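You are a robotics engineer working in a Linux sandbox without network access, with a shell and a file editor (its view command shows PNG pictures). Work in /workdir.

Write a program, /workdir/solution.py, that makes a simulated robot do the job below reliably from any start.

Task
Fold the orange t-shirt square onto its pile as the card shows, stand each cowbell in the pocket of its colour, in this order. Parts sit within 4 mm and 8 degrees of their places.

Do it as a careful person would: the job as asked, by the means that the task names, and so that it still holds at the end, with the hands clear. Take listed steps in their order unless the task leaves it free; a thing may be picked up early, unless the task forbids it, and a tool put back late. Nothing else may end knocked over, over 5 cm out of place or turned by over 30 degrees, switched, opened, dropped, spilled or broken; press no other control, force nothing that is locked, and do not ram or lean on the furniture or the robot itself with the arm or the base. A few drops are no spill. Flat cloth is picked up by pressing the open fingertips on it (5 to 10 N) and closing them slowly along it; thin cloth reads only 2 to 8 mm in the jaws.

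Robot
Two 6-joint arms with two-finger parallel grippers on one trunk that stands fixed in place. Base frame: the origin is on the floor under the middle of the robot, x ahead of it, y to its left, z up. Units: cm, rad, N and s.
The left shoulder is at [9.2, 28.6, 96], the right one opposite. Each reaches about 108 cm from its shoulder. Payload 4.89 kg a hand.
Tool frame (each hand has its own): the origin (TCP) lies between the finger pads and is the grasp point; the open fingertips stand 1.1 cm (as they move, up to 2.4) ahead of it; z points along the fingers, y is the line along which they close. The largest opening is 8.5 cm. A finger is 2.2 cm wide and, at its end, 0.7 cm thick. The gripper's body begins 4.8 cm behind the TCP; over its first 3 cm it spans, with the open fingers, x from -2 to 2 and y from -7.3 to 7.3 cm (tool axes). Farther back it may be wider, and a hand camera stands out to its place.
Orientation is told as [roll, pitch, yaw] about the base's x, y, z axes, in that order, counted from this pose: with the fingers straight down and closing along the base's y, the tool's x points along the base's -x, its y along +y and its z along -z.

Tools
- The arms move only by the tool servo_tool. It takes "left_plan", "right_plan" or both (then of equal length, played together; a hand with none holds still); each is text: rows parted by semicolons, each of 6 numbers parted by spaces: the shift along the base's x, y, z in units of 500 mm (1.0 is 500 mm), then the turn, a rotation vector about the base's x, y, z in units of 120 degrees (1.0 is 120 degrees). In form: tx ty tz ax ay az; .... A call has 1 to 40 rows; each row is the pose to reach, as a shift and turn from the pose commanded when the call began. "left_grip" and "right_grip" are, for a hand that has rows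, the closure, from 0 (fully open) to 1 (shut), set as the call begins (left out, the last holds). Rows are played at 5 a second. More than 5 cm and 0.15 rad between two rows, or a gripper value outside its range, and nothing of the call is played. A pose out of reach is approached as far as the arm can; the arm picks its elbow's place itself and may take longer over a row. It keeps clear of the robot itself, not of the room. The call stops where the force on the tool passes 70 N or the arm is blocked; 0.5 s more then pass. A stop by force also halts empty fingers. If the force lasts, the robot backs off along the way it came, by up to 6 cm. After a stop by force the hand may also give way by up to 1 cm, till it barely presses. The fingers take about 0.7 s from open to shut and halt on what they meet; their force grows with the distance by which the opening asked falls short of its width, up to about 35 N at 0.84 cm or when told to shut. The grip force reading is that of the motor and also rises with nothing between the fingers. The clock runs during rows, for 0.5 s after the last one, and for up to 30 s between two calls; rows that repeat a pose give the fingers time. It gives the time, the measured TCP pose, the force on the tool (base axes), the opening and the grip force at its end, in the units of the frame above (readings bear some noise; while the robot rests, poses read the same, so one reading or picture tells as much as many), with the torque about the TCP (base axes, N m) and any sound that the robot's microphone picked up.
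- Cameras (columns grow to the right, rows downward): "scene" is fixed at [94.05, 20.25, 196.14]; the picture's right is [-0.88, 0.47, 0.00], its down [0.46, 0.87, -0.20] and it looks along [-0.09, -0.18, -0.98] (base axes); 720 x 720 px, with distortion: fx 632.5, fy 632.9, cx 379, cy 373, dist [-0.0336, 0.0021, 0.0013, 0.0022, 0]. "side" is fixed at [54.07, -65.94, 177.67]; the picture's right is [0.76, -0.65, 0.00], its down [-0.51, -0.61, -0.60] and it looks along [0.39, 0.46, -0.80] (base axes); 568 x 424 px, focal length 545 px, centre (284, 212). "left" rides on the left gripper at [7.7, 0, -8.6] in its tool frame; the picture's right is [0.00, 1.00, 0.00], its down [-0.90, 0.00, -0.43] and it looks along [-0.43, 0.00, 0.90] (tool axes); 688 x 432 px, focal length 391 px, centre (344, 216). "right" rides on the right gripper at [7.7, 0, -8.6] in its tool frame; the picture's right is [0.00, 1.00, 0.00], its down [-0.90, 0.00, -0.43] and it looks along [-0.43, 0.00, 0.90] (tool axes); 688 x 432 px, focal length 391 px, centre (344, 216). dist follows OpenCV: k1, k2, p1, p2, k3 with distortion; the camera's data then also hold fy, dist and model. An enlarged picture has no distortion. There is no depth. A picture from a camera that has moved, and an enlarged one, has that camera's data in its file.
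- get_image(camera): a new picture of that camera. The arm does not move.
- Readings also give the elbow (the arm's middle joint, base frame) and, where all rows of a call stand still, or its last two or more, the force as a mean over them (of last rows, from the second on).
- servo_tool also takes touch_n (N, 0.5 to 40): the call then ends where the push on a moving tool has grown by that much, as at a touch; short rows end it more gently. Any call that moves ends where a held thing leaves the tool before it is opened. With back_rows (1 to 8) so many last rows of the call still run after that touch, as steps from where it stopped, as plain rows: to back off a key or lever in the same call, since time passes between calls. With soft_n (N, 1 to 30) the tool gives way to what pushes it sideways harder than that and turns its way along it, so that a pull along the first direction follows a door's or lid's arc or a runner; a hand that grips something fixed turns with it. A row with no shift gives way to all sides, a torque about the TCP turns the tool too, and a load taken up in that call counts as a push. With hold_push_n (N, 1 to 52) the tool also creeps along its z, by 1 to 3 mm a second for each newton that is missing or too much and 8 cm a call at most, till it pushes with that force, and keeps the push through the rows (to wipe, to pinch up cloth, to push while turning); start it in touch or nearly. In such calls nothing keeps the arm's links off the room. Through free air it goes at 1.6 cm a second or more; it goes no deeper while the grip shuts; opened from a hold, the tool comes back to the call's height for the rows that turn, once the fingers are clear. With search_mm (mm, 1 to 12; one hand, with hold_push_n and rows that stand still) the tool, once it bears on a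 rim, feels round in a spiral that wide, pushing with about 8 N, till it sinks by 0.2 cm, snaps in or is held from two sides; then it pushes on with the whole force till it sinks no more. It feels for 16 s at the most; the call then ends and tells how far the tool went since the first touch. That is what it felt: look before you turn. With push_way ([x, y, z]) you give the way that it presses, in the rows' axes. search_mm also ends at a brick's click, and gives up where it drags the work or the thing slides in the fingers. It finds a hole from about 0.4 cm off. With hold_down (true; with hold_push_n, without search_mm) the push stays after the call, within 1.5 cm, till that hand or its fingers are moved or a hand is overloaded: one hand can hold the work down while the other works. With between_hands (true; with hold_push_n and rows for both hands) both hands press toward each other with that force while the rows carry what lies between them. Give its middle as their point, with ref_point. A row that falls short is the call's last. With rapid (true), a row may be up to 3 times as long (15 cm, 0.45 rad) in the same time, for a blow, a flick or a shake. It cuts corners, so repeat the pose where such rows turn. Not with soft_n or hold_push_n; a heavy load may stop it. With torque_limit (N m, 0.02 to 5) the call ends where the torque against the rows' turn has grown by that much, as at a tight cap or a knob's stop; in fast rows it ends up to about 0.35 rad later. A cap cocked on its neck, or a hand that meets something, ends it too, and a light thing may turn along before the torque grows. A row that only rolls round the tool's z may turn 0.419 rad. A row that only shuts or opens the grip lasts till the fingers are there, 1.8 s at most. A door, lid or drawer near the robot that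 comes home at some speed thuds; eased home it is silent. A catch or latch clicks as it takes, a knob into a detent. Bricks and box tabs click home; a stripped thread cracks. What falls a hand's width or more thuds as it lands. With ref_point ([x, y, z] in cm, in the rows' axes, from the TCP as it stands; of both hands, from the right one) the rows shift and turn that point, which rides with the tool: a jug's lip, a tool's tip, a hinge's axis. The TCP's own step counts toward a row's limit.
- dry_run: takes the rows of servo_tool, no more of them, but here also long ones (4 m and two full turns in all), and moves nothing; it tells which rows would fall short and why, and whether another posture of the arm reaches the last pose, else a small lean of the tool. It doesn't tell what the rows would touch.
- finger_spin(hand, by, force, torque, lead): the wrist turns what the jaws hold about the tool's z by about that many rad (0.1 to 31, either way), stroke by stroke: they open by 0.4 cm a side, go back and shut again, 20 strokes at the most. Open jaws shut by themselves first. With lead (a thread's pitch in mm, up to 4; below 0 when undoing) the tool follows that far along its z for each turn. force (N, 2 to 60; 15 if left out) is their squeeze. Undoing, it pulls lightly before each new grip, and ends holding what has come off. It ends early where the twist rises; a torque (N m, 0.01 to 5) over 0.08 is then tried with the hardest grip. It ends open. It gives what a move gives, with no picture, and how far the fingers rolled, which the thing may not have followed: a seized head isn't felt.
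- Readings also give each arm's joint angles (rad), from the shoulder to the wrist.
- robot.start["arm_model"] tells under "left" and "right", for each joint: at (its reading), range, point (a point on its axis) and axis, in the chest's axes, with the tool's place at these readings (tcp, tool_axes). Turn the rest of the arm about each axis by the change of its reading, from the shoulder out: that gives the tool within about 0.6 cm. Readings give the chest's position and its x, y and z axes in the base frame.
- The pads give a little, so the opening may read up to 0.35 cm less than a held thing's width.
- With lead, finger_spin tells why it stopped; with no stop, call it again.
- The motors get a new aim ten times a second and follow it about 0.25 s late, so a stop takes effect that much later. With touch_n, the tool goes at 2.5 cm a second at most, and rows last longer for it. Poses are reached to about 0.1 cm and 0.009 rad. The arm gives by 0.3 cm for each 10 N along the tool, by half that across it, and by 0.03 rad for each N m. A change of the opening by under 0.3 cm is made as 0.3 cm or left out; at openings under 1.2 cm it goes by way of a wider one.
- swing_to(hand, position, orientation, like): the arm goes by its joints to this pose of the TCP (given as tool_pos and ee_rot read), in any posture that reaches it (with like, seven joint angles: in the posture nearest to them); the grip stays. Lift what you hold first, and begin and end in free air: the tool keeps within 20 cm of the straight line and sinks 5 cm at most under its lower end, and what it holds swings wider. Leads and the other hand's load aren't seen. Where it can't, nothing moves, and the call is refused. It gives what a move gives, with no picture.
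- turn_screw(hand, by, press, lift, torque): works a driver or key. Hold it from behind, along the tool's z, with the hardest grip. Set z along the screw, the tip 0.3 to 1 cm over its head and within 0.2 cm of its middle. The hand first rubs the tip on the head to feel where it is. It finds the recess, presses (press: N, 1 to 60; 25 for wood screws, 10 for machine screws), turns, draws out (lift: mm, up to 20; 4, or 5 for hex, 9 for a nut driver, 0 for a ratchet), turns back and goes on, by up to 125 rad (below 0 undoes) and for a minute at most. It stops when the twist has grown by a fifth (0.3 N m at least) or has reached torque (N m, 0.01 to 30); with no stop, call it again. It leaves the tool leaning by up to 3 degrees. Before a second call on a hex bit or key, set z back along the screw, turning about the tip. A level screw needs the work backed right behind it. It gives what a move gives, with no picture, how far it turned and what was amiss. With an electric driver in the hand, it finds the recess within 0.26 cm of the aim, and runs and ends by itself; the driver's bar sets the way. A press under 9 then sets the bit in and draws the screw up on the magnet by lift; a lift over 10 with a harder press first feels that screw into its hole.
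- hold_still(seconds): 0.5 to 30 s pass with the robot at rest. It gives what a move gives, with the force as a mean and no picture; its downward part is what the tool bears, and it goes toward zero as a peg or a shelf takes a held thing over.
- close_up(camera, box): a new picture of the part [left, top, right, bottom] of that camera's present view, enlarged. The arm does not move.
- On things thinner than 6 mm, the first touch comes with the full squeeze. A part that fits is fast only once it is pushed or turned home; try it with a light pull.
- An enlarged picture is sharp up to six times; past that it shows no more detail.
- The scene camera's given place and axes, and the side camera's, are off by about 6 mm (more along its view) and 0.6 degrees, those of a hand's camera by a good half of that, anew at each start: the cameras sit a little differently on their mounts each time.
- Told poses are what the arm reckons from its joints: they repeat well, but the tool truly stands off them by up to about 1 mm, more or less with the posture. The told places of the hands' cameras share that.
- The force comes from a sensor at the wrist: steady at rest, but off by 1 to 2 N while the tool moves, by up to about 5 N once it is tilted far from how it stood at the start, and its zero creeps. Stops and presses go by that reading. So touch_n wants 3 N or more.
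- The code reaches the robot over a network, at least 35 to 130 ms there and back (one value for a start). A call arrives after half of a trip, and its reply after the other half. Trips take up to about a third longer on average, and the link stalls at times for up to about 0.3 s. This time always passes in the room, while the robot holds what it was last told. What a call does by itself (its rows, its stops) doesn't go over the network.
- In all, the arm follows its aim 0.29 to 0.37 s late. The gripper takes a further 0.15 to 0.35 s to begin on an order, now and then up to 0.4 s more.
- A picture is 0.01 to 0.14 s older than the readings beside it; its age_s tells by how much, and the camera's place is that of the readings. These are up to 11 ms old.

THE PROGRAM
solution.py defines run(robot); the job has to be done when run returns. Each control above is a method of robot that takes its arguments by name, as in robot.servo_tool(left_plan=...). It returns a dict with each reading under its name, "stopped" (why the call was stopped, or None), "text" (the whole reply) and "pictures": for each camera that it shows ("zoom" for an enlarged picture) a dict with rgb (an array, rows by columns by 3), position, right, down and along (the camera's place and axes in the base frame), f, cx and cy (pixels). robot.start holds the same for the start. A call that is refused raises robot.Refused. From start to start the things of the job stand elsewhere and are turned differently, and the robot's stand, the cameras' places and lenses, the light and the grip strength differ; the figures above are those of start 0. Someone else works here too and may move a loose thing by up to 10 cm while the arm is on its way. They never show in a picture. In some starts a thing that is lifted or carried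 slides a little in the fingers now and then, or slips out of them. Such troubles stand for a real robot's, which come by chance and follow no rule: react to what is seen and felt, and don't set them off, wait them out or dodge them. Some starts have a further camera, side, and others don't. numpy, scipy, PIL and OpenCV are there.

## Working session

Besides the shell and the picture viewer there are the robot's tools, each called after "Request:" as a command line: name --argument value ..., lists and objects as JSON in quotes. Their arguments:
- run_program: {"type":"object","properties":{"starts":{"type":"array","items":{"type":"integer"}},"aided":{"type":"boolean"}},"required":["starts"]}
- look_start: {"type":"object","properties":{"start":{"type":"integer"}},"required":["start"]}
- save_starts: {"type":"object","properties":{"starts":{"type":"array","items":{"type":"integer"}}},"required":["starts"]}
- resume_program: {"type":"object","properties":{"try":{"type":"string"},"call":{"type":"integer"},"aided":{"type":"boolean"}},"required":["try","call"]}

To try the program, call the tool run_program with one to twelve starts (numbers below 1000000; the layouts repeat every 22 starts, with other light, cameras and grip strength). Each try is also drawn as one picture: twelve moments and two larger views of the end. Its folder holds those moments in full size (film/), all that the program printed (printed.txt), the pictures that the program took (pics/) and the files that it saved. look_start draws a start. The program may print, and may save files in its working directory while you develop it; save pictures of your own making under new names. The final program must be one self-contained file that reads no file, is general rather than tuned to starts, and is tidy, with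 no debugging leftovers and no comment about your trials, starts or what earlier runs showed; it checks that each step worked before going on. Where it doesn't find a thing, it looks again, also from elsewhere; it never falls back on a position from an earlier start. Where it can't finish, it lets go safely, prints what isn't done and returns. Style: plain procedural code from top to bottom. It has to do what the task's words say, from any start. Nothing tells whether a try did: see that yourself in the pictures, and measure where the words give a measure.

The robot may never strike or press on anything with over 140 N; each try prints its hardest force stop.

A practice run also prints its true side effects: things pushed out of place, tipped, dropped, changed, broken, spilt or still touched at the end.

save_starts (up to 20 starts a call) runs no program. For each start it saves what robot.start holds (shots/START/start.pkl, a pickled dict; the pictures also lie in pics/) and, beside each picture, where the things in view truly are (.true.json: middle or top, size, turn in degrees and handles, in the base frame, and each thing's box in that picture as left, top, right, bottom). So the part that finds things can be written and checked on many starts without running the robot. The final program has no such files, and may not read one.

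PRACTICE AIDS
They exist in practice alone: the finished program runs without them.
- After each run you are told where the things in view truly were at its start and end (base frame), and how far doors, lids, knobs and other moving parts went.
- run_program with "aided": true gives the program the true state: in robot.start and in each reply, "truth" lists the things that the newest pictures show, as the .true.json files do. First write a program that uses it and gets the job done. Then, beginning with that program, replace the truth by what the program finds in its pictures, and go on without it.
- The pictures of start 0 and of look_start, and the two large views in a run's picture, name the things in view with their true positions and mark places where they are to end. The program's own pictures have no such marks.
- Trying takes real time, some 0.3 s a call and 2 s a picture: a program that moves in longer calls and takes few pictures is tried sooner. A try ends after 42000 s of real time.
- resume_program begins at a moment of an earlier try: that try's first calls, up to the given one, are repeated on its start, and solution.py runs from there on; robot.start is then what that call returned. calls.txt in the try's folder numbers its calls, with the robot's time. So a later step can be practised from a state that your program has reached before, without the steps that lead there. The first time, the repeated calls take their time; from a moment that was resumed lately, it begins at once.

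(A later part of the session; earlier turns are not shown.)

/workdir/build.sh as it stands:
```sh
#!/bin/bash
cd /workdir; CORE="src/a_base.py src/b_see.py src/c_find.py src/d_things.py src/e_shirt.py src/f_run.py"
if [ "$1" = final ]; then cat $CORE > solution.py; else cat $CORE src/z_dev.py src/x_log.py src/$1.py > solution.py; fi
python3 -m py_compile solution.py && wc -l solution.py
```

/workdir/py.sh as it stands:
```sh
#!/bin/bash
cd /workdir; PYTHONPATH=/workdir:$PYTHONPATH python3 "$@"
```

```bash
cd /workdir && cat src/x_full.py src/x_log.py src/z_dev.py
```

```text
VAR = {}
def peek(place, yaw, hand=None, distance=36, slant=58):
    DEV['tag'] = 'peek'
    try: look(place, distance, slant, yaw, hand)
    except Trouble: log('peek failed')
    DEV['tag'] = None
def after(name, fn):
    f = globals()[name]
    def wrapped(*a): r = f(*a); fn(r, *a); return r
    globals()[name] = wrapped
def snap(*cams):
    DEV['tag'] = 'snap'
    for c in cams:
        if c in state['robot'].start['pictures']: take(c)
    DEV['tag'] = None
def in_(name): return name in [f.name for f in traceback.extract_stack()]
after('put_on_pile', lambda r, frame: peek(state['pile'][0], None, 'right', 34, 50))
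run_core = run
def run(robot):
    TUNE.update(VAR.get(which(), {}))
    try: run_core(Proxy(robot))
    except Exception: log(traceback.format_exc())
    log('END', pile_truth(), shirt_truth())

def wrap_log(name, show):
    f = globals()[name]
    def wrapped(*a, **k):
        r = f(*a, **k)
        try: show(r, *a, **k)
        except Exception as e: log('showfail', name, repr(e))
        return r
    globals()[name] = wrapped
def tb(c):
    try: return true(c + ' cowbell')
    except KeyError: return np.full(3, np.nan), 0, 0
wrap_log('survey', lambda r, *a: log('SURVEY board', state['board'][0], state['board'][1], *['%s%s%s' % (c[:3], np.round(bell_place(p), 1).tolist(), '' if stands(p) else ' LYING%d' % rest_of(p)) for c, p in state['bells'].items()], 'seated', len(state['seated'])))
wrap_log('choose_workplace', lambda r: log('WORKPLACE', r[0][0], np.linalg.det(r[0][1]), r[1], 'pile', *state['pile'], TUNE))
wrap_log('carry_bell', lambda r, c, *a, **k: log('CARRIED', c, r, k))
wrap_log('lower_bell', lambda r, *a: log('LOWER', r))
wrap_log('pick_bell', lambda r, c, g: log('PICK', c, None if r is None else (r[0], round(lean_of(r[1][1])), r[2], np.round(bell_place(r[3]), 1).tolist())))
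def show_held(r, shot, hand, exp):
    if r is None: return log('HELD none')
    c = min(COLOURS, key=lambda c: np.linalg.norm(tb(c)[0] - r[0] - 2.9 * UP)); t = tb(c); R = measured(hand)[1]
    log('HELD', c, 'fit-exp', (r[0] - exp[0]) @ R, 'swing', np.degrees(Rotation.from_matrix(R.T @ r[1] @ exp[1].T @ R).as_rotvec()[1]), 'true-exp', (t[0] - exp[0] - 2.9 * exp[1][:, 2]) @ R, 'tilt', t[2],
        'true-fit', (t[0] - r[0] - 2.9 * r[1][:, 2]) @ R, 'board true-fit', (true('prize board')[0][:2] - state['board'][0]) @ R[:2] if 'prize board' in DEV['truth'] else '')
wrap_log('held_bell', show_held)
wrap_log('check_pockets', lambda r: log('CHECK', r, sorted(state['seated'])))

def shirt_truth():
    t = DEV['truth'].get('orange t-shirt')
    return '' if t is None else str({k: np.round(tf(v) if np.ndim(v) == 1 and len(v) == 3 and k != 'size' else [tf(q) for q in v] if np.ndim(v) == 2 else v, 1).tolist() for k, v in t.items() if k not in ('name', 'box') and not isinstance(v, (str, dict))})
def shirt_size():
    t = DEV['truth'].get('orange t-shirt')
    return '' if t is None else str(t.get('size'))
def pile_truth():
    return ' '.join('%s %s %.0f' % (n, np.round(true(n)[0], 1).tolist(), wrap(true(n)[1] + 90, 180)) for n in ('pile0', 'pile1') if n in DEV['truth'])
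def keep_marks(r, grasps, widths):
    if r and DEV['shots']: DEV['shots'][-1].setdefault('marks', []).extend([(h, np.array(grasps[h][0])[:2], r[h][1], widths[h]) for h in r]); pickle.dump(DEV['shots'], open('shots.pkl', 'wb'))
wrap_log('pinch_poses', keep_marks)
wrap_log('pinch', lambda r, grasps, widths: log('PINCH', callers(), r, *['%s %s lean %.0f w%.2f' % (h[0], np.round(g[0], 1).tolist(), lean_of(state['aim'][h][1]), opening(h)) for h, g in grasps.items()]))
def keep_outline(r, *a, **k):
    DEV['shots'][-1]['outline'] = r; DEV['shots'][-1]['args'] = a[1:]; pickle.dump(DEV['shots'], open('shots.pkl', 'wb'))
wrap_log('shirt_outline', keep_outline)
wrap_log('look_at_shirt', lambda r, *a, **k: log('SHIRT', callers(), 'x', r[:, 0].min(), r[:, 0].max(), 'y', r[:, 1].min(), r[:, 1].max(), 'area', cv2.contourArea(r.astype(np.float32)), 'rect', *rectangle_of(r), 'TRUE', shirt_size()))
wrap_log('find_pile', lambda r, *a: log('PILE', *state['pile'], pile_truth()))
def keep_stack(r): DEV['stack'] = r
wrap_log('stack_outline', keep_stack)
def show_over(r):
    middle, yaw, half = state['pile']; local = (DEV['stack'] - middle) @ about_z(yaw)[:2, :2]
    log('OVERHANG', np.concatenate([local.max(0) - half, -local.min(0) - half]), 'at', (r[1] - middle) @ about_z(yaw)[:2, :2], pile_truth(), shirt_truth())
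wrap_log('overhang', show_over)
wrap_log('fetch_pile', lambda r, goal: log('FETCHED', goal, *state['pile'], pile_truth()))
wrap_log('push_pile_back', lambda r, goal: log('PUSHED', goal, *state['pile'], pile_truth(), shirt_truth()))
wrap_log('stack_outline', lambda r: log('STACK', *rectangle_of(r, state['pile'][1]), pile_truth()))
wrap_log('examine_bell', lambda r, c, p: log('EXAMINED', c, bell_place(r), 'rest', rest_of(r), 'floor', floor_of(r), 'true', *tb(c)))
wrap_log('free_bell', lambda r, c, *a: log('FREE', c, r))
wrap_log('see_packet', lambda r, *a: log('PACKET', *state['packet']))
wrap_log('pile_berth', lambda r, *a: log('BERTH', r))
wrap_log('choose_grips', lambda r, *a: 'lift_onto_pile' in [f.name for f in traceback.extract_stack()] and log('GRIPS', r[0], *['%s %s lean %d cam %d' % (h[0], np.round(p, 1).tolist(), lean_of(t) * -np.sign(t[1, 2]) * SIDE[h], bearing(t[:, 0])) for h, (p, t) in r[1].items()]))
wrap_log('tension', lambda r: log('TENSION', r))
wrap_log('drag_bell', lambda r, c: log('DRAGBELL', c, r))
wrap_log('set_aside', lambda r, c, *a: log('ASIDE', c, r))

# ================================================================ dev only
import os, sys, time, pickle, traceback, builtins
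LOG = open('log.txt', 'a')
DEV = {'n': 0, 't0': time.time(), 'shots': [], 'truth': {}, 'img': 0}
def log(*a):
    LOG.write(' '.join(str(np.round(x, 2).tolist()) if isinstance(x, (np.ndarray, float, np.floating)) else str(x) for x in a) + '\n'); LOG.flush()
def print(*a):
    log('PRINT', *a); builtins.print(*a)
def which(): return int(os.getcwd().split('start')[-1].split('_')[0])
def callers():
    f = sys._getframe(2); out = []
    while f:
        n = f.f_code.co_name
        if n in ('run', 'run_core'): break
        if n not in ('call', 'play', 'move', 'move_through', '<genexpr>', '<dictcomp>', '<listcomp>', '<lambda>', 'take', 'take_core', 'wrapped'): out.append(n)
        f = f.f_back
    return '<'.join(out[:3])
def note_truth(r):
    t = r.get('truth')
    if t:
        if isinstance(t, dict): t = t['things']
        DEV['last_truth'] = t
        for x in t:
            n = x['name']
            if 'folded' in n: n = 'pile%d' % (x['centre'][2] > 76)
            DEV['truth'][n] = x
def tf(p): return (state['axes'].T @ (np.array([p[0], p[1], p[2] if len(p) > 2 else 74.]) - state['origin']))
def true(name):
    t = DEV['truth'][name]; return tf(t['centre']), t.get('yaw', 0) - bearing(state['axes'][:, 0]), t.get('tilt', 0)
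class Proxy:
    def __init__(s, r): s.r = r; s.start = r.start; s.Refused = r.Refused; note_truth(r.start)
    def __getattr__(s, name):
        def call(**k):
            try: r = getattr(s.r, name)(**k)
            except s.r.Refused as e:
                log('REFUSED', callers(), str(e)[:300])
                if 'push_way' not in k: raise
                del k['push_way']; r = getattr(s.r, name)(**k)
            DEV['n'] += 1; note_truth(r)
            if name in ('servo_tool', 'hold_still'):
                keep = state['reply']; state['reply'] = r
                hs = [h for h in HANDS if h + '_plan' in k] or HANDS
                extra = [l[:140] for l in r['text'].splitlines() if any(w in l for w in ('reach', 'clear', 'short', 'sound', 'body', 'heard'))]
                log('%03d' % DEV['n'], callers(), 't=%.1f' % r['time'], 'real=%d' % (time.time() - DEV['t0']), ('STOP ' + str(r['stopped'])[:50]) if r['stopped'] else '', extra or '',
                    *['| %s %s F%s w%.2f g%.0f' % (h[0], np.round(tips_of(measured(h), min(8.5, max(0, opening(h)))), 1).tolist(), np.round(r[h + '_contact_force'], 1).tolist(), opening(h), r[h + '_finger_force']) for h in hs])
                state['reply'] = keep
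            return r
        return call
take_core = take
def take(camera, *a, **k):
    shot = take_core(camera, *a, **k) if camera in HANDS else in_table_frame(state['robot'].get_image(camera=camera)['pictures'][camera], camera); DEV['shot'] = shot
    DEV['shots'].append(dict(n=DEV['n'], by=callers(), tag=DEV.get('tag'), shot={k: v for k, v in shot.items() if k != 'rgb'}, truth=dict(DEV['truth']), origin=state['origin'], axes=state['axes'],
                             tint=dict(state['tint']), mount=dict(state['mount']), reply={k: v for k, v in state['reply'].items() if k not in ('pictures', 'truth', 'text')}))
    pickle.dump(DEV['shots'], open('shots.pkl', 'wb'))
    return shot
def draw(name, view, marks=(), lines=()):
    o = view['rgb'].copy(); p0 = view['places'][0, 0]; sc = view['scale']
    P = lambda q: (int(round((q[1] - p0[1]) * sc)), int(round((q[0] - p0[0]) * sc)))
    for L in lines:
        cv2.polylines(o, [np.array([P(q) for q in L], np.int32)], True, (0, 255, 0), 1)
    for q in marks: cv2.circle(o, P(q), 3, (255, 0, 255), -1)
    o = np.ascontiguousarray(o[::-1, ::-1]); H, W = o.shape[:2]
    for g in range(-150, 100, 5):
        u, v = W - 1 - P((g, g))[0], H - 1 - P((g, g))[1]
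        cv2.line(o, (u, H - 7), (u, H), (255, 255, 255), 1); cv2.line(o, (0, v), (7, v), (255, 255, 255), 1)
        if g % 10 == 0: cv2.putText(o, str(g), (u - 10, H - 10), 0, 0.35, (255, 255, 255), 1); cv2.putText(o, str(g), (9, v + 4), 0, 0.35, (255, 255, 255), 1)
    DEV['img'] += 1; cv2.imwrite('s%02d_%s.jpg' % (DEV['img'], name), o[..., ::-1])
```

```bash
cd /workdir && ./build.sh x_full
```

```text
2081 solution.py
```

Request:
run_program --starts '[1730,1752,1732,1754,1719,1725,1736,1727,1734,1720,1735,1726]' --aided true

```text
start 1730: the program ran to its end; ended at 250 s after 96 calls; force stops 0; side effects: none; picture: runs/023_start1730/film.png
truly, at the start (base frame, cm): orange t-shirt middle [77.0, 26.1, 77.5], its own corners (two of the hem, then the upper outer ends) [[75.5, 21.8, 74.3], [77.8, 25.2, 74.1], [85.4, 27.1, 74.1], [66.8, 28.7, 74.1]], the middle of its top edge [78.0, 31.6, 74.6], 20% lying open; prize board middle [42.4, 54.4, 75.2], turned 45.0 degrees; gold cowbell middle [42.5, 35.9, 76.9], turned 78.0 degrees; silver cowbell middle [51.3, 62.9, 76.9], turned 27.0 degrees; red cowbell middle [56.7, 34.7, 76.9], turned -162.0 degrees; green cowbell middle [33.9, 48.6, 76.9], turned -80.0 degrees; blue cowbell middle [61.9, 41.6, 76.9], turned -4.0 degrees
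truly, at the end (base frame, cm): orange t-shirt middle [55.2, 30.3, 74.7], its own corners (two of the hem, then the upper outer ends) [[79.2, 23.2, 75.3], [69.2, 13.0, 76.1], [45.5, 33.0, 75.2], [55.5, 45.2, 74.1]], the middle of its top edge [38.9, 42.1, 74.2], 63% lying open; prize board middle [36.0, 61.1, 75.2], turned 95.0 degrees; gold cowbell middle [51.0, 72.1, 76.9], turned 76.0 degrees; silver cowbell middle [53.2, 65.7, 76.9], turned 28.0 degrees; red cowbell middle [77.5, 56.2, 76.9], turned -159.0 degrees; green cowbell middle [33.9, 48.6, 76.9], turned -80.0 degrees; blue cowbell middle [71.2, 62.5, 76.9], turned -9.0 degrees
Stopped, because the shirt has not come to lie face down with one side folded in. Not done: folding the shirt onto its pile; putting the board back; standing the cowbells in their pockets.

start 1752: the program ran to its end; ended at 794 s after 336 calls; force stops 0; side effects: none; picture: runs/023_start1752/film.png
truly, at the start (base frame, cm): orange t-shirt middle [77.0, 26.1, 77.5], its own corners (two of the hem, then the upper outer ends) [[75.5, 21.8, 74.3], [77.8, 25.2, 74.1], [85.4, 27.1, 74.1], [66.8, 28.7, 74.1]], the middle of its top edge [78.0, 31.6, 74.6], 20% lying open; prize board middle [42.4, 54.4, 75.2], turned 45.0 degrees; gold cowbell middle [42.5, 35.9, 76.9], turned 78.0 degrees; silver cowbell middle [51.3, 62.9, 76.9], turned 27.0 degrees; red cowbell middle [56.7, 34.7, 76.9], turned -162.0 degrees; green cowbell middle [33.9, 48.6, 76.9], turned -80.0 degrees; blue cowbell middle [61.9, 41.6, 76.9], turned -4.0 degrees
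truly, at the end (base frame, cm): orange t-shirt middle [91.2, 7.1, 79.5], its own corners (two of the hem, then the upper outer ends) [[95.4, 18.4, 79.1], [102.0, 14.4, 78.6], [95.2, 4.3, 80.9], [80.0, 7.7, 79.4]], the middle of its top edge [98.6, 14.3, 79.4], 29% lying open; prize board middle [42.4, 54.2, 75.2], turned 45.0 degrees; gold cowbell middle [50.0, 46.5, 78.7], turned 45.0 degrees; silver cowbell middle [46.3, 50.5, 78.7], turned -135.0 degrees; red cowbell middle [42.4, 54.1, 78.7], turned -134.0 degrees; green cowbell middle [38.5, 58.0, 78.7], turned -136.0 degrees; blue cowbell middle [34.8, 61.8, 78.7], turned 45.0 degrees

start 1732: the program ran to its end; ended at 734 s after 283 calls; force stops 0; side effects: prize pile was pushed out of place; picture: runs/023_start1732/film.png
truly, at the start (base frame, cm): orange t-shirt middle [76.6, -74.6, 77.5], its own corners (two of the hem, then the upper outer ends) [[73.4, -77.8, 74.3], [77.0, -75.8, 74.1], [84.7, -77.4, 74.1], [68.8, -67.7, 74.1]], the middle of its top edge [80.0, -70.1, 74.6], 21% lying open; prize board middle [60.2, -31.5, 75.2], turned -128.0 degrees; gold cowbell middle [58.7, -62.6, 76.9], turned 71.0 degrees; silver cowbell middle [40.9, -45.3, 76.9], turned 114.0 degrees; red cowbell middle [61.7, -53.8, 76.9], turned -160.0 degrees; green cowbell middle [44.5, -28.5, 76.9], turned 168.0 degrees; blue cowbell middle [50.2, -45.2, 76.9], turned -121.0 degrees
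truly, at the end (base frame, cm): orange t-shirt middle [110.9, -82.9, 79.5], its own corners (two of the hem, then the upper outer ends) [[104.8, -72.5, 79.3], [108.5, -71.5, 79.2], [115.7, -82.8, 79.1], [103.5, -84.7, 81.2]], the middle of its top edge [106.3, -74.2, 78.9], 27% lying open; prize board middle [60.2, -31.5, 75.2], turned -128.0 degrees; gold cowbell middle [51.8, -24.8, 78.7], turned 52.0 degrees; silver cowbell middle [55.9, -28.1, 78.7], turned 52.0 degrees; red cowbell middle [60.2, -31.5, 78.7], turned 52.0 degrees; green cowbell middle [64.5, -34.8, 78.7], turned 52.0 degrees; blue cowbell middle [68.7, -38.2, 78.7], turned -127.0 degrees
Not done: the pile is not back in its place.

start 1754: the program ran to its end; ended at 701 s after 266 calls; force stops 0; side effects: none; picture: runs/023_start1754/film.png
truly, at the start (base frame, cm): orange t-shirt middle [76.6, -74.6, 77.5], its own corners (two of the hem, then the upper outer ends) [[73.4, -77.8, 74.3], [77.0, -75.8, 74.1], [84.7, -77.4, 74.1], [68.8, -67.7, 74.1]], the middle of its top edge [80.0, -70.1, 74.6], 21% lying open; prize board middle [60.2, -31.5, 75.2], turned -128.0 degrees; gold cowbell middle [58.7, -62.6, 76.9], turned 71.0 degrees; silver cowbell middle [40.9, -45.3, 76.9], turned 114.0 degrees; red cowbell middle [61.7, -53.8, 76.9], turned -160.0 degrees; green cowbell middle [44.5, -28.5, 76.9], turned 168.0 degrees; blue cowbell middle [50.2, -45.2, 76.9], turned -121.0 degrees
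truly, at the end (base frame, cm): orange t-shirt middle [95.4, -90.1, 79.5], its own corners (two of the hem, then the upper outer ends) [[99.1, -78.9, 78.7], [103.0, -81.1, 79.2], [94.5, -91.1, 78.9], [90.2, -87.1, 80.7]], the middle of its top edge [97.4, -80.3, 79.5], 28% lying open; prize board middle [60.4, -31.5, 75.2], turned -128.0 degrees; gold cowbell middle [51.9, -24.8, 78.7], turned 51.0 degrees; silver cowbell middle [56.2, -28.1, 78.7], turned 52.0 degrees; red cowbell middle [60.4, -31.5, 78.7], turned 52.0 degrees; green cowbell middle [64.7, -34.8, 78.7], turned 51.0 degrees; blue cowbell middle [68.9, -38.1, 78.7], turned -128.0 degrees

start 1719: the program ran to its end; ended at 780 s after 304 calls; force stops 0; side effects: none; picture: runs/023_start1719/film.png
truly, at the start (base frame, cm): orange t-shirt middle [91.6, -12.9, 77.5], its own corners (two of the hem, then the upper outer ends) [[88.0, -15.8, 74.3], [91.8, -14.2, 74.1], [99.2, -16.6, 74.1], [84.4, -5.3, 74.1]], the middle of its top edge [95.3, -8.9, 74.6], 21% lying open; prize board middle [63.4, 14.3, 75.2], turned 58.0 degrees; gold cowbell middle [57.7, 5.3, 76.9], turned -94.0 degrees; silver cowbell middle [52.7, 9.4, 76.9], turned 0.0 degrees; red cowbell middle [75.4, -0.1, 76.9], turned -14.0 degrees; green cowbell middle [50.5, 27.1, 76.9], turned -87.0 degrees; blue cowbell middle [63.0, -7.8, 76.9], turned 117.0 degrees
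truly, at the end (base frame, cm): orange t-shirt middle [108.2, -44.0, 79.6], its own corners (two of the hem, then the upper outer ends) [[114.8, -33.0, 79.2], [118.2, -37.2, 79.1], [111.2, -45.6, 80.5], [104.9, -43.2, 78.8]], the middle of its top edge [117.0, -39.3, 80.4], 26% lying open; prize board middle [63.3, 14.3, 75.2], turned 57.0 degrees; gold cowbell middle [72.4, 8.3, 78.7], turned -123.0 degrees; silver cowbell middle [68.0, 11.4, 78.7], turned -123.0 degrees; red cowbell middle [63.5, 14.4, 78.7], turned -123.0 degrees; green cowbell middle [58.8, 17.2, 78.7], turned -123.0 degrees; blue cowbell middle [54.3, 20.2, 78.7], turned 57.0 degrees

start 1725: the program ran to its end; ended at 559 s after 216 calls; force stops 0; side effects: none; picture: runs/023_start1725/film.png
truly, at the start (base frame, cm): orange t-shirt middle [82.2, -15.9, 77.5], its own corners (two of the hem, then the upper outer ends) [[77.6, -16.1, 74.3], [81.6, -17.1, 74.1], [86.2, -23.5, 74.1], [81.0, -5.6, 74.1]], the middle of its top edge [87.6, -14.9, 74.7], 20% lying open; prize board middle [84.5, 27.4, 75.2], turned -176.0 degrees; gold cowbell middle [79.2, 2.2, 76.9], turned 13.0 degrees; silver cowbell middle [75.0, 25.0, 76.9], turned -101.0 degrees; red cowbell middle [77.1, 8.5, 76.9], turned 116.0 degrees; green cowbell middle [88.9, -3.0, 76.9], turned -125.0 degrees; blue cowbell middle [95.0, 13.7, 76.9], turned -66.0 degrees
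truly, at the end (base frame, cm): orange t-shirt middle [86.0, -54.9, 79.4], its own corners (two of the hem, then the upper outer ends) [[96.7, -50.7, 78.9], [98.2, -55.0, 79.3], [85.0, -54.8, 79.8], [86.6, -50.0, 80.8]], the middle of its top edge [95.4, -51.3, 79.1], 28% lying open; prize board middle [84.6, 27.4, 75.2], turned -176.0 degrees; gold cowbell middle [83.9, 38.1, 78.7], turned 4.0 degrees; silver cowbell middle [84.3, 32.8, 78.7], turned -176.0 degrees; red cowbell middle [84.7, 27.4, 78.7], turned -177.0 degrees; green cowbell middle [85.0, 22.0, 78.7], turned -176.0 degrees; blue cowbell middle [85.4, 16.7, 78.7], turned -178.0 degrees

start 1736: the program ran to its end; ended at 599 s after 228 calls; force stops 0; side effects: none; picture: runs/023_start1736/film.png
truly, at the start (base frame, cm): orange t-shirt middle [82.1, -24.1, 77.5], its own corners (two of the hem, then the upper outer ends) [[77.5, -23.3, 74.3], [81.3, -25.1, 74.1], [84.5, -32.2, 74.1], [83.0, -13.6, 74.1]], the middle of its top edge [87.6, -24.1, 74.6], 21% lying open; prize board middle [78.8, 17.3, 75.2], turned 1.0 degrees; gold cowbell middle [67.8, 18.3, 76.9], turned -176.0 degrees; silver cowbell middle [81.0, -7.8, 76.9], turned 159.0 degrees; red cowbell middle [91.0, 23.7, 76.9], turned 80.0 degrees; green cowbell middle [69.4, 30.0, 76.9], turned -70.0 degrees; blue cowbell middle [71.2, -0.1, 76.9], turned -5.0 degrees
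truly, at the end (base frame, cm): orange t-shirt middle [79.9, -50.6, 79.4], its own corners (two of the hem, then the upper outer ends) [[92.7, -48.9, 78.6], [90.8, -55.8, 79.2], [79.0, -49.4, 79.3], [82.2, -46.6, 81.1]], the middle of its top edge [89.6, -52.1, 78.8], 28% lying open; prize board middle [78.9, 17.3, 75.2], turned 1.0 degrees; gold cowbell middle [79.0, 6.5, 78.7], turned 0.0 degrees; silver cowbell middle [79.1, 11.9, 78.7], turned 1.0 degrees; red cowbell middle [78.8, 17.3, 78.7], turned 1.0 degrees; green cowbell middle [78.8, 22.6, 78.7], turned 1.0 degrees; blue cowbell middle [78.8, 28.1, 78.7], turned -179.0 degrees; folded orange t-shirt middle [80.6, -51.1, 77.1], turned -94.0 degrees; folded orange t-shirt middle [82.3, -50.5, 75.0], turned -96.0 degrees

start 1727: the program ran to its end; ended at 564 s after 238 calls; force stops 0; side effects: none; picture: runs/023_start1727/film.png
truly, at the start (base frame, cm): orange t-shirt middle [74.0, -27.4, 77.5], its own corners (two of the hem, then the upper outer ends) [[69.6, -26.1, 74.3], [73.1, -28.3, 74.1], [75.4, -35.8, 74.1], [76.2, -17.2, 74.1]], the middle of its top edge [79.5, -28.1, 74.6], 20% lying open; prize board middle [71.0, 12.0, 75.2], turned -73.0 degrees; gold cowbell middle [63.2, 29.5, 76.9], turned 68.0 degrees; silver cowbell middle [70.1, 27.2, 76.9], turned -133.0 degrees; red cowbell middle [61.3, -4.4, 76.9], turned 77.0 degrees; green cowbell middle [56.5, 25.9, 76.9], turned 53.0 degrees; blue cowbell middle [55.5, -5.0, 76.9], turned -75.0 degrees
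truly, at the end (base frame, cm): orange t-shirt middle [67.3, -60.9, 79.4], its own corners (two of the hem, then the upper outer ends) [[78.8, -59.7, 79.1], [77.3, -67.3, 79.2], [68.0, -60.6, 79.3], [72.2, -57.3, 81.0]], the middle of its top edge [77.2, -62.8, 78.8], 29% lying open; prize board middle [71.1, 11.8, 75.2], turned -73.0 degrees; gold cowbell middle [60.7, 8.6, 78.7], turned 107.0 degrees; silver cowbell middle [65.8, 10.2, 78.7], turned -73.0 degrees; red cowbell middle [71.0, 11.9, 78.7], turned 106.0 degrees; green cowbell middle [76.3, 13.4, 78.7], turned 107.0 degrees; blue cowbell middle [81.4, 15.1, 78.7], turned -73.0 degrees; folded orange t-shirt middle [67.5, -61.6, 77.1], turned -100.0 degrees; folded orange t-shirt middle [68.8, -61.0, 75.0], turned -99.0 degrees
Not done well: the shirt stands out over its pile by 2.6 cm.

start 1734: the program ran to its end; ended at 653 s after 299 calls; force stops 0; side effects: none; picture: runs/023_start1734/film.png
truly, at the start (base frame, cm): orange t-shirt middle [79.4, -34.3, 77.5], its own corners (two of the hem, then the upper outer ends) [[75.3, -36.5, 74.3], [79.4, -35.7, 74.1], [86.3, -39.4, 74.1], [73.9, -25.5, 74.1]], the middle of its top edge [83.9, -31.1, 74.7], 20% lying open; prize board middle [91.6, 15.1, 75.2], turned 157.0 degrees; gold cowbell middle [78.0, 26.4, 76.9], turned 43.0 degrees; silver cowbell middle [70.0, 27.3, 76.9], turned -1.0 degrees; red cowbell middle [77.8, -8.1, 76.9], turned -170.0 degrees; green cowbell middle [76.0, 2.3, 76.9], turned -67.0 degrees; blue cowbell middle [64.5, 14.4, 76.9], turned 78.0 degrees
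truly, at the end (base frame, cm): orange t-shirt middle [73.8, -57.2, 79.4], its own corners (two of the hem, then the upper outer ends) [[84.7, -53.3, 79.1], [84.7, -60.0, 79.2], [74.4, -56.1, 78.7], [76.2, -51.4, 81.0]], the middle of its top edge [84.5, -56.9, 78.9], 28% lying open; prize board middle [91.4, 15.0, 75.2], turned 156.0 degrees; gold cowbell middle [95.7, 24.9, 78.7], turned -25.0 degrees; silver cowbell middle [93.6, 19.9, 78.7], turned -23.0 degrees; red cowbell middle [91.4, 15.0, 78.7], turned -24.0 degrees; green cowbell middle [89.1, 10.2, 78.7], turned -24.0 degrees; blue cowbell middle [87.1, 5.1, 78.7], turned -24.0 degrees; folded orange t-shirt middle [74.5, -57.6, 77.1], turned -84.0 degrees; folded orange t-shirt middle [75.7, -56.0, 75.0], turned -85.0 degrees

start 1720: the program ran to its end; ended at 505 s after 197 calls; force stops 0; side effects: none; picture: runs/023_start1720/film.png
truly, at the start (base frame, cm): orange t-shirt middle [82.3, -18.1, 77.5], its own corners (two of the hem, then the upper outer ends) [[78.4, -20.5, 74.3], [82.4, -19.5, 74.1], [89.4, -22.9, 74.1], [76.4, -9.6, 74.1]], the middle of its top edge [86.6, -14.7, 74.7], 21% lying open; prize board middle [83.5, 23.5, 75.2], turned 0.0 degrees; gold cowbell middle [73.2, 18.9, 76.9], turned -58.0 degrees; silver cowbell middle [74.5, 33.5, 76.9], turned -32.0 degrees; red cowbell middle [75.6, 27.6, 76.9], turned 168.0 degrees; green cowbell middle [97.4, 10.7, 76.9], turned -42.0 degrees; blue cowbell middle [80.5, -4.9, 76.9], turned -82.0 degrees
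truly, at the end (base frame, cm): orange t-shirt middle [86.5, -58.9, 79.5], its own corners (two of the hem, then the upper outer ends) [[97.5, -57.7, 78.7], [97.3, -63.6, 79.3], [86.6, -57.4, 79.5], [88.9, -54.8, 81.2]], the middle of its top edge [96.8, -59.4, 79.2], 27% lying open; prize board middle [83.4, 23.6, 75.2], turned 0.0 degrees; gold cowbell middle [83.4, 12.8, 78.7], turned 0.0 degrees; silver cowbell middle [83.3, 18.2, 78.7], turned 0.0 degrees; red cowbell middle [83.3, 23.6, 78.7], turned -179.0 degrees; green cowbell middle [83.3, 29.1, 78.7], turned 0.0 degrees; blue cowbell middle [83.3, 34.4, 78.7], turned 0.0 degrees

start 1735: the program ran to its end; ended at 580 s after 229 calls; force stops 0; side effects: none; picture: runs/023_start1735/film.png
truly, at the start (base frame, cm): orange t-shirt middle [82.9, -23.1, 77.5], its own corners (two of the hem, then the upper outer ends) [[78.3, -23.5, 74.3], [82.4, -24.3, 74.1], [87.2, -30.5, 74.1], [81.3, -12.8, 74.1]], the middle of its top edge [88.3, -21.9, 74.6], 21% lying open; prize board middle [84.9, 6.6, 75.2], turned 177.0 degrees; gold cowbell middle [91.7, 27.7, 76.9], turned 117.0 degrees; silver cowbell middle [74.0, 26.4, 76.9], turned 100.0 degrees; red cowbell middle [72.8, -3.2, 76.9], turned -115.0 degrees; green cowbell middle [75.7, 17.9, 76.9], turned 102.0 degrees; blue cowbell middle [71.4, 3.6, 76.9], turned 55.0 degrees
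truly, at the end (base frame, cm): orange t-shirt middle [91.6, -62.4, 79.5], its own corners (two of the hem, then the upper outer ends) [[99.9, -55.8, 78.7], [101.7, -59.6, 79.1], [90.4, -59.9, 79.7], [91.3, -57.1, 81.0]], the middle of its top edge [100.7, -56.2, 79.6], 27% lying open; prize board middle [84.9, 6.6, 75.2], turned 176.0 degrees; gold cowbell middle [85.4, 17.3, 78.7], turned 175.0 degrees; silver cowbell middle [85.2, 11.9, 78.7], turned 177.0 degrees; red cowbell middle [84.9, 6.5, 78.7], turned -3.0 degrees; green cowbell middle [84.5, 1.2, 78.7], turned -4.0 degrees; blue cowbell middle [84.3, -4.3, 78.7], turned 175.0 degrees

start 1726: the program ran to its end; ended at 643 s after 280 calls; force stops 0; side effects: none; picture: runs/023_start1726/film.png
truly, at the start (base frame, cm): orange t-shirt middle [75.8, -35.7, 77.5], its own corners (two of the hem, then the upper outer ends) [[71.4, -34.6, 74.3], [74.9, -36.7, 74.1], [77.6, -44.1, 74.1], [77.6, -25.4, 74.1]], the middle of its top edge [81.3, -36.2, 74.7], 21% lying open; prize board middle [85.7, -7.5, 75.2], turned -155.0 degrees; gold cowbell middle [59.0, -8.0, 76.9], turned 173.0 degrees; silver cowbell middle [69.8, 1.5, 76.9], turned 20.0 degrees; red cowbell middle [67.3, -9.2, 76.9], turned -58.0 degrees; green cowbell middle [65.9, 13.8, 76.9], turned -91.0 degrees; blue cowbell middle [57.4, 23.1, 76.9], turned -133.0 degrees; folded orange t-shirt middle [70.9, -59.8, 77.1], turned -111.0 degrees; folded orange t-shirt middle [71.8, -59.5, 75.0], turned -113.0 degrees
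truly, at the end (base frame, cm): orange t-shirt middle [68.8, -57.1, 79.4], its own corners (two of the hem, then the upper outer ends) [[79.7, -62.0, 78.9], [78.6, -65.6, 79.3], [66.0, -54.4, 79.5], [70.8, -54.7, 81.0]], the middle of its top edge [77.5, -62.9, 79.0], 28% lying open; prize board middle [85.6, -7.2, 75.2], turned -155.0 degrees; gold cowbell middle [80.9, 2.7, 78.7], turned 25.0 degrees; silver cowbell middle [83.2, -2.2, 78.7], turned 25.0 degrees; red cowbell middle [85.5, -7.2, 78.7], turned 26.0 degrees; green cowbell middle [87.9, -12.1, 78.7], turned -155.0 degrees; blue cowbell middle [90.2, -17.0, 78.7], turned -155.0 degrees; folded orange t-shirt middle [70.1, -58.5, 77.1], turned -115.0 degrees; folded orange t-shirt middle [70.3, -57.9, 75.0], turned -119.0 degrees
```

```bash
cd /workdir && for d in runs/023_*; do echo "== $d"; grep -E 'PINCH.*False|STOP.*(block)|\[.*(reach|body)|Traceback|PRINT|OVERHANG|REFUSED|PUSHED|EXAMINED|PICK.*None|PACKET' $d/log.txt | cut -c1-130; done
```

```text
== runs/023_start1719
EXAMINED silver [16.0, -23.29] rest 0 floor 0.0 true [15.95, -23.34, 2.9] -28.0 0
EXAMINED silver [48.4, -12.55] rest 0 floor 0.0 true [48.4, -12.52, 2.9] -29.0 0
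EXAMINED silver [48.42, -12.6] rest 0 floor 0.0 true [48.4, -12.52, 2.9] -29.0 0
EXAMINED silver [48.38, -12.58] rest 0 floor 0.0 true [48.4, -12.52, 2.9] -29.0 0
EXAMINED silver [48.41, -12.55] rest 0 floor 0.0 true [48.4, -12.52, 2.9] -29.0 0
PACKET [11.67, -45.21] -90.0 [10.42, 9.17]
PACKET [11.67, -45.21] -90.0 [10.33, 9.17]
OVERHANG [2.19, -0.05, -0.44, 1.66] at [12.64, 1.72] pile0 [12.1, -71.5, 1.0] -8 pile1 [11.1, -71.3, 3.1] -5 {'centre': [10.1, -71
OVERHANG [1.37, -0.16, 0.33, 1.69] at [7.05, -10.75] pile0 [12.1, -71.5, 1.0] -8 pile1 [10.4, -71.3, 3.1] -5 {'centre': [9.4, -71.
OVERHANG [1.39, -0.18, 0.31, 1.51] at [7.03, -10.56] pile0 [12.1, -71.5, 1.0] -8 pile1 [10.4, -71.3, 3.1] -5 {'centre': [9.4, -71.
PUSHED [15.28, -97.62] [14.52, -96.62] -4.4 [10.71, 9.2] pile0 [15.7, -95.2, 1.0] -7 pile1 [13.8, -96.0, 3.1] -7 {'centre': [12.7,
EXAMINED silver [48.38, -12.58] rest 0 floor 0.0 true [48.4, -12.52, 2.9] -29.0 0
EXAMINED silver [48.4, -12.56] rest 0 floor 0.0 true [48.4, -12.52, 2.9] -29.0 0
EXAMINED blue [49.97, -23.39] rest 0 floor 0.0 true [50.03, -23.48, 2.9] 77.0 0
== runs/023_start1720
PACKET [9.83, -43.92] 90.0 [10.58, 9.33]
PACKET [9.83, -44.0] 90.0 [10.58, 9.33]
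OVERHANG [0.3, 1.2, 0.1, 0.8] at [7.6, 10.07] pile0 [12.4, -73.3, 1.0] -2 pile1 [11.4, -73.5, 3.1] -0 {'centre': [10.3, -73.0, 5.5
OVERHANG [0.3, 1.0, 0.1, 1.0] at [6.7, 9.84] pile0 [12.4, -73.3, 1.0] -2 pile1 [11.4, -73.5, 3.1] -0 {'centre': [10.3, -73.0, 5.5]
OVERHANG [0.3, 1.0, 0.1, 0.8] at [6.8, 9.84] pile0 [12.4, -73.3, 1.0] -2 pile1 [11.4, -73.5, 3.1] -0 {'centre': [10.3, -73.0, 5.5]
PUSHED [21.57, -102.2] [20.35, -103.17] 0.0 [10.7, 9.0] pile0 [21.9, -101.6, 1.0] -2 pile1 [20.8, -103.2, 3.1] -4 {'centre': [19.7
== runs/023_start1725
PACKET [9.75, -44.22] 90.0 [10.42, 9.42]
PACKET [9.89, -44.17] 89.45 [10.41, 9.56]
OVERHANG [0.51, 1.71, 0.84, 0.77] at [7.19, 10.57] pile0 [14.0, -74.7, 1.0] 17 pile1 [13.2, -75.6, 3.1] 20 {'centre': [11.7, -75.1
OVERHANG [0.51, 1.46, 0.66, 0.77] at [6.47, 10.34] pile0 [14.0, -74.7, 1.0] 17 pile1 [13.2, -75.6, 3.1] 20 {'centre': [11.7, -75.1
OVERHANG [0.51, 1.45, 0.72, 0.77] at [6.33, 10.31] pile0 [14.0, -74.7, 1.0] 17 pile1 [13.2, -75.6, 3.1] 20 {'centre': [11.7, -75.1
PUSHED [19.1, -100.93] [19.24, -99.06] 19.75 [11.02, 9.06] pile0 [20.6, -97.1, 1.0] 21 pile1 [19.9, -98.9, 3.1] 19 {'centre': [18.
== runs/023_start1726
PACKET [11.89, -36.69] 85.82 [10.89, 9.6]
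PACKET [11.92, -36.69] 85.6 [10.87, 9.61]
OVERHANG [0.87, 0.61, 0.54, 0.67] at [11.34, 0.26] pile0 [13.0, -64.3, 1.0] -22 pile1 [12.0, -64.7, 3.1] -20 {'centre': [10.6, -63
PUSHED [19.02, -88.82] [18.23, -87.68] -19.29 [10.68, 9.04] pile0 [18.9, -87.1, 1.0] -28 pile1 [18.7, -87.7, 3.1] -24 {'centre': [
EXAMINED silver [21.08, -15.9] rest 0 floor 0.0 true [21.06, -15.97, 2.9] 18.0 0
== runs/023_start1727
PACKET [12.1, -43.51] 88.77 [11.1, 9.45]
PACKET [12.09, -43.54] 88.18 [11.07, 9.43]
OVERHANG [0.85, 3.19, -0.09, 1.23] at [8.4, 12.09] pile0 [13.1, -78.7, 1.0] -11 pile1 [12.1, -78.4, 3.1] -9 {'centre': [11.9, -77.
OVERHANG [1.0, 2.59, 0.2, 1.33] at [7.7, 11.45] pile0 [13.1, -78.7, 1.0] -11 pile1 [12.1, -78.4, 3.1] -9 {'centre': [11.9, -77.5, 
OVERHANG [1.0, 2.57, -0.12, 1.31] at [7.6, 11.42] pile0 [13.1, -78.7, 1.0] -11 pile1 [12.1, -78.4, 3.1] -9 {'centre': [11.9, -77.5
PUSHED [15.58, -102.17] [15.12, -100.09] -7.35 [10.62, 9.05] pile0 [16.0, -99.9, 1.0] -9 pile1 [14.7, -100.5, 3.1] -10 {'centre': 
PRINT Not done well: the shirt stands out over its pile by 2.6 cm.
== runs/023_start1730
PRINT Stopped, because the shirt has not come to lie face down with one side folded in. Not done: folding the shirt onto its pile;
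== runs/023_start1732
PACKET [53.9, -9.37] -2.96 [10.83, 9.07]
PACKET [53.93, -9.37] -1.88 [10.81, 9.13]
OVERHANG [1.0, 0.05, 0.35, 1.49] at [3.26, -10.4] pile0 [38.4, -30.4, 1.0] 10 pile1 [37.4, -31.6, 3.1] 12 {'centre': [36.4, -32.1,
OVERHANG [0.9, 0.0, 0.35, 1.4] at [3.04, -10.33] pile0 [38.4, -30.4, 1.0] 10 pile1 [37.4, -31.6, 3.1] 12 {'centre': [36.4, -32.1, 
OVERHANG [0.85, 0.05, 0.35, 1.39] at [3.04, -10.33] pile0 [38.4, -30.4, 1.0] 10 pile1 [37.4, -31.6, 3.1] 12 {'centre': [36.4, -32.
PRINT Not done: the pile is not back in its place.
PUSHED [16.3, -89.32] [33.01, -94.33] 13.71 [10.68, 9.11] pile0 [32.0, -92.2, 1.0] 70 pile1 [32.9, -94.3, 3.1] 72 {'centre': [32.9
EXAMINED blue [2.67, -27.93] rest 0 floor 0.0 true [2.64, -28.05, 2.9] -178.5 0
== runs/023_start1734
PACKET [11.35, -39.79] 88.49 [10.9, 9.4]
PACKET [11.28, -39.88] 88.49 [10.82, 9.48]
OVERHANG [1.23, 1.85, 0.01, 1.41] at [6.93, 10.74] pile0 [13.0, -72.1, 1.0] 1 pile1 [11.9, -72.7, 3.1] 3 {'centre': [11.2, -72.1, 
OVERHANG [1.24, 1.78, -0.07, 1.46] at [6.61, 10.67] pile0 [13.0, -72.1, 1.0] 1 pile1 [11.9, -72.7, 3.1] 3 {'centre': [11.2, -72.2,
OVERHANG [1.24, 1.7, -0.01, 1.47] at [6.52, 10.58] pile0 [13.0, -72.1, 1.0] 1 pile1 [11.9, -72.7, 3.1] 3 {'centre': [11.2, -72.2, 
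PUSHED [17.52, -92.76] [17.1, -91.29] 2.79 [10.72, 9.04] pile0 [18.2, -89.8, 1.0] 5 pile1 [17.0, -91.4, 3.1] 6 {'centre': [16.3, -
EXAMINED gold [38.31, -8.97] rest 0 floor 2.1 true [38.1, -8.85, 5.1] -24.0 12
EXAMINED gold [38.24, -8.98] rest 0 floor 2.1 true [38.1, -8.95, 5.0] -23.0 11
== runs/023_start1735
PACKET [10.0, -34.15] 90.0 [10.92, 9.17]
PACKET [10.08, -34.23] 90.0 [10.92, 9.25]
OVERHANG [0.63, 0.92, 0.36, 0.2] at [6.98, 9.88] pile0 [14.9, -67.8, 1.0] 26 pile1 [14.3, -68.3, 3.1] 28 {'centre': [12.8, -68.0, 
PUSHED [23.85, -98.03] [24.58, -95.97] 29.05 [10.73, 9.12] pile0 [25.1, -94.8, 1.0] 32 pile1 [24.8, -96.2, 3.1] 32 {'centre': [23.
== runs/023_start1736
PACKET [10.5, -39.58] 90.0 [10.58, 9.67]
PACKET [11.0, -39.5] 90.0 [10.58, 9.17]
OVERHANG [1.88, 1.16, -0.01, 0.93] at [12.49, 4.6] pile0 [13.6, -71.3, 1.0] -6 pile1 [12.6, -71.3, 3.1] -3 {'centre': [11.8, -70.7
OVERHANG [1.07, 1.12, 0.39, 1.15] at [0.83, -10.03] pile0 [13.6, -71.3, 1.0] -6 pile1 [12.0, -71.4, 3.1] -2 {'centre': [11.2, -70.
OVERHANG [1.07, 1.12, 0.39, 1.13] at [0.68, -9.98] pile0 [13.6, -71.3, 1.0] -6 pile1 [12.0, -71.4, 3.1] -2 {'centre': [11.2, -70.9
PUSHED [20.0, -89.63] [18.6, -89.71] -2.73 [10.76, 9.09] pile0 [19.9, -89.2, 1.0] -6 pile1 [18.2, -89.8, 3.1] -4 {'centre': [17.5,
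EXAMINED blue [34.66, -3.65] rest 0 floor 0.0 true [34.57, -3.66, 2.9] -168.75 0
== runs/023_start1752
PACKET [7.88, -58.74] -82.88 [10.4, 9.86]
PACKET [7.74, -58.94] -81.87 [10.57, 10.06]
OVERHANG [2.01, 1.61, 0.13, 1.82] at [12.5, -5.48] pile0 [11.8, -79.6, 1.0] 2 pile1 [10.5, -80.3, 3.1] 4 {'centre': [9.2, -81.2, 5
OVERHANG [1.01, 1.9, 0.8, 1.74] at [-1.54, 10.92] pile0 [11.5, -79.6, 1.0] 1 pile1 [9.7, -80.1, 3.1] 2 {'centre': [8.2, -81.0, 5.5
OVERHANG [1.01, 1.66, 0.83, 1.74] at [6.47, -10.73] pile0 [11.5, -79.6, 1.0] 1 pile1 [9.7, -80.1, 3.1] 2 {'centre': [8.2, -81.0, 5
PUSHED [19.17, -86.75] [18.22, -86.98] 3.99 [10.71, 9.2] pile0 [18.5, -86.6, 1.0] 4 pile1 [18.1, -87.1, 3.1] 5 {'centre': [16.7, -
EXAMINED red [42.05, -44.6] rest 0 floor 0.0 true [42.12, -44.47, 2.9] -204.25 0
== runs/023_start1754
PACKET [52.45, -9.84] -0.55 [10.73, 9.26]
PACKET [52.54, -10.01] -1.09 [10.78, 9.35]
OVERHANG [1.13, 1.03, 0.44, 0.99] at [11.6, 6.07] pile0 [36.8, -31.9, 1.0] 9 pile1 [36.0, -32.5, 3.1] 12 {'centre': [34.9, -32.7, 
OVERHANG [0.11, 0.97, 1.02, 1.38] at [-3.66, -10.19] pile0 [36.6, -32.0, 1.0] 9 pile1 [35.3, -33.0, 3.1] 14 {'centre': [34.1, -33.
OVERHANG [0.11, 0.91, 1.0, 1.38] at [-3.75, -10.2] pile0 [36.6, -32.0, 1.0] 9 pile1 [35.3, -33.0, 3.1] 14 {'centre': [34.1, -33.2,
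PUSHED [15.79, -89.25] [17.7, -89.03] 12.68 [10.69, 9.05] pile0 [20.5, -84.8, 1.0] 13 pile1 [17.5, -89.1, 3.1] 24 {'centre': [16.3
PICK green None
EXAMINED green [57.03, -43.06] rest 0 floor 0.0 true [56.92, -43.12, 2.9] 123.25 0
```

```bash
cd /workdir && cat tmp/v18.py; cat tmp/st.py; cat tmp/one.py
```

```text
from rows import *
pat=sys.argv[1]; rows={}
for s in shots(pat):
    by=s['by']
    if 'see_packet' in by and 'outline' in s and len(rows.get(s['dir'],[]))==0: rows.setdefault(s['dir'],[]).append(cell(s,16,8))
    if 'overhang' in by: rows[s['dir']].append(cell(s,16,8,5.0)); k=1
    if s['tag']=='peek' and len(rows.get(s['dir'],[]))==2: rows[s['dir']].append(cv2.resize(s['shot']['rgb'][30:290,170:520],(346,257)))
out=[np.hstack(r) for r in rows.values() if len(r)==3]
save('/workdir/tmp/a.jpg',tile(out,2))
from rows import *
pat=sys.argv[1]; keep=[int(x) for x in sys.argv[2].split(',')] if len(sys.argv)>2 else None; rows={}
for s in shots(pat):
    if keep and s['start'] not in keep: continue
    by=s['by']
    if 'outline' in s and 'look_at_shirt' in by:
        rows.setdefault(s['dir'],[]).append(cell(s,26,6))
out=[]
for r in rows.values():
    r=r[:4] if len(r)<=5 else r[:2]+r[-3:-1]
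    out+=r+[r[0]*0]*(4-len(r))
save('/workdir/tmp/a.jpg',tile(out,4))
from rows import *
pat=sys.argv[1]; lo,hi=int(sys.argv[2]),int(sys.argv[3]); out=[]
for s in shots(pat):
    if lo<=s['n']<=hi and s['shot']['camera'] in('left','right') and 'survey' not in s['by']: out.append(cell(s,28,5,0.5))
save('/workdir/tmp/a.jpg',tile(out,5))
```

```bash
cd /workdir && cat rows.py; ./py.sh tmp/st.py '023*' 1730,1752,1727,1734
```

```text
"""montage of cloth stages: python3 rows.py 'runpattern' [scale] -> tmp/a.jpg"""
from dl import *
G=core('a_base.py','b_see.py','c_find.py'); g=type('g',(),G); st=G['state']
def setup2(s):
    st.clear(); st.update(origin=s['origin'],axes=s['axes'],reply=s['reply'],tint=dict(s['tint']),mount=dict(s['mount'])); g.set_frame(s['origin'][:2],g.bearing(s['axes'][:,0])); return s['shot']
def centre(sh):
    d=sh['along']+(-0.19)*sh['down']*1.0; d=sh['along']*np.cos(.148)-sh['down']*np.sin(.148); return (sh['position']-d*sh['position'][2]/d[2])[:2]
def cell(s,half=27,sc=4,h=None,mid=None):
    sh=setup2(s); a=s.get('args'); o=s.get('outline')
    if mid is None: mid=(o.max(0)+o.min(0))/2 if o is not None else centre(sh)
    if h is None: h=a[2] if a else 4.1
    v=g.plan_view(sh,mid,half,h,sc); im=v['rgb'].copy(); p0=v['places'][0,0]
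    P=lambda q:np.round((np.asarray(q)[...,1::-1]-p0[::-1])*sc).astype(np.int32)
    if o is not None and OUT: cv2.polylines(im,[P(o)],True,(0,255,0),1)
    for hand,p,R,w in s.get('marks',[]):
        y=R[:2,1]/np.linalg.norm(R[:2,1]); cv2.line(im,tuple(P(p-y*w/2).tolist()),tuple(P(p+y*w/2).tolist()),(255,0,255) if hand=='left' else (0,0,255),2)
    for n,c in (('pile0',(0,0,255)),('pile1',(0,255,255))):
        if n in s['truth'] and o is None:
            t=tru(s,n); cv2.polylines(im,[P(g.box(t[0][:2],t[1]+90,np.array([10.95,9.1]),0))],True,c,1)
    return label(im[::-1,::-1],'%d/%d %d %s'%(s['start'],s['start']%22,s['n'],s['by'].split('<')[1 if s['by'].startswith('look<') and not s['by'].startswith('look<look') else -1][:12]))
OUT='-n' not in sys.argv
if __name__=='__main__':
    A=[a for a in sys.argv[1:] if a[0]!='-']; sc=float(A[1]) if len(A)>1 else 4; only=A[2].split(',') if len(A)>2 else None; half=float(A[3]) if len(A)>3 else 27; rows={}
    for s in shots(A[0]):
        by=s['by']
        if (only and any(w in by for w in only)) or (not only and ('outline' in s or any(w in by for w in('overhang','find_pile')) or by=='look')): rows.setdefault(s['dir'],[]).append(cell(s,half,sc))
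    if only: out=tile([c for r in rows.values() for c in r],int(A[4]) if len(A)>4 else 6)
    else:
        n=max(map(len,rows.values())); out=tile([c for r in rows.values() for c in r+[r[0]*0]*(n-len(r))],n)
    save('/workdir/tmp/a.jpg',out)
```

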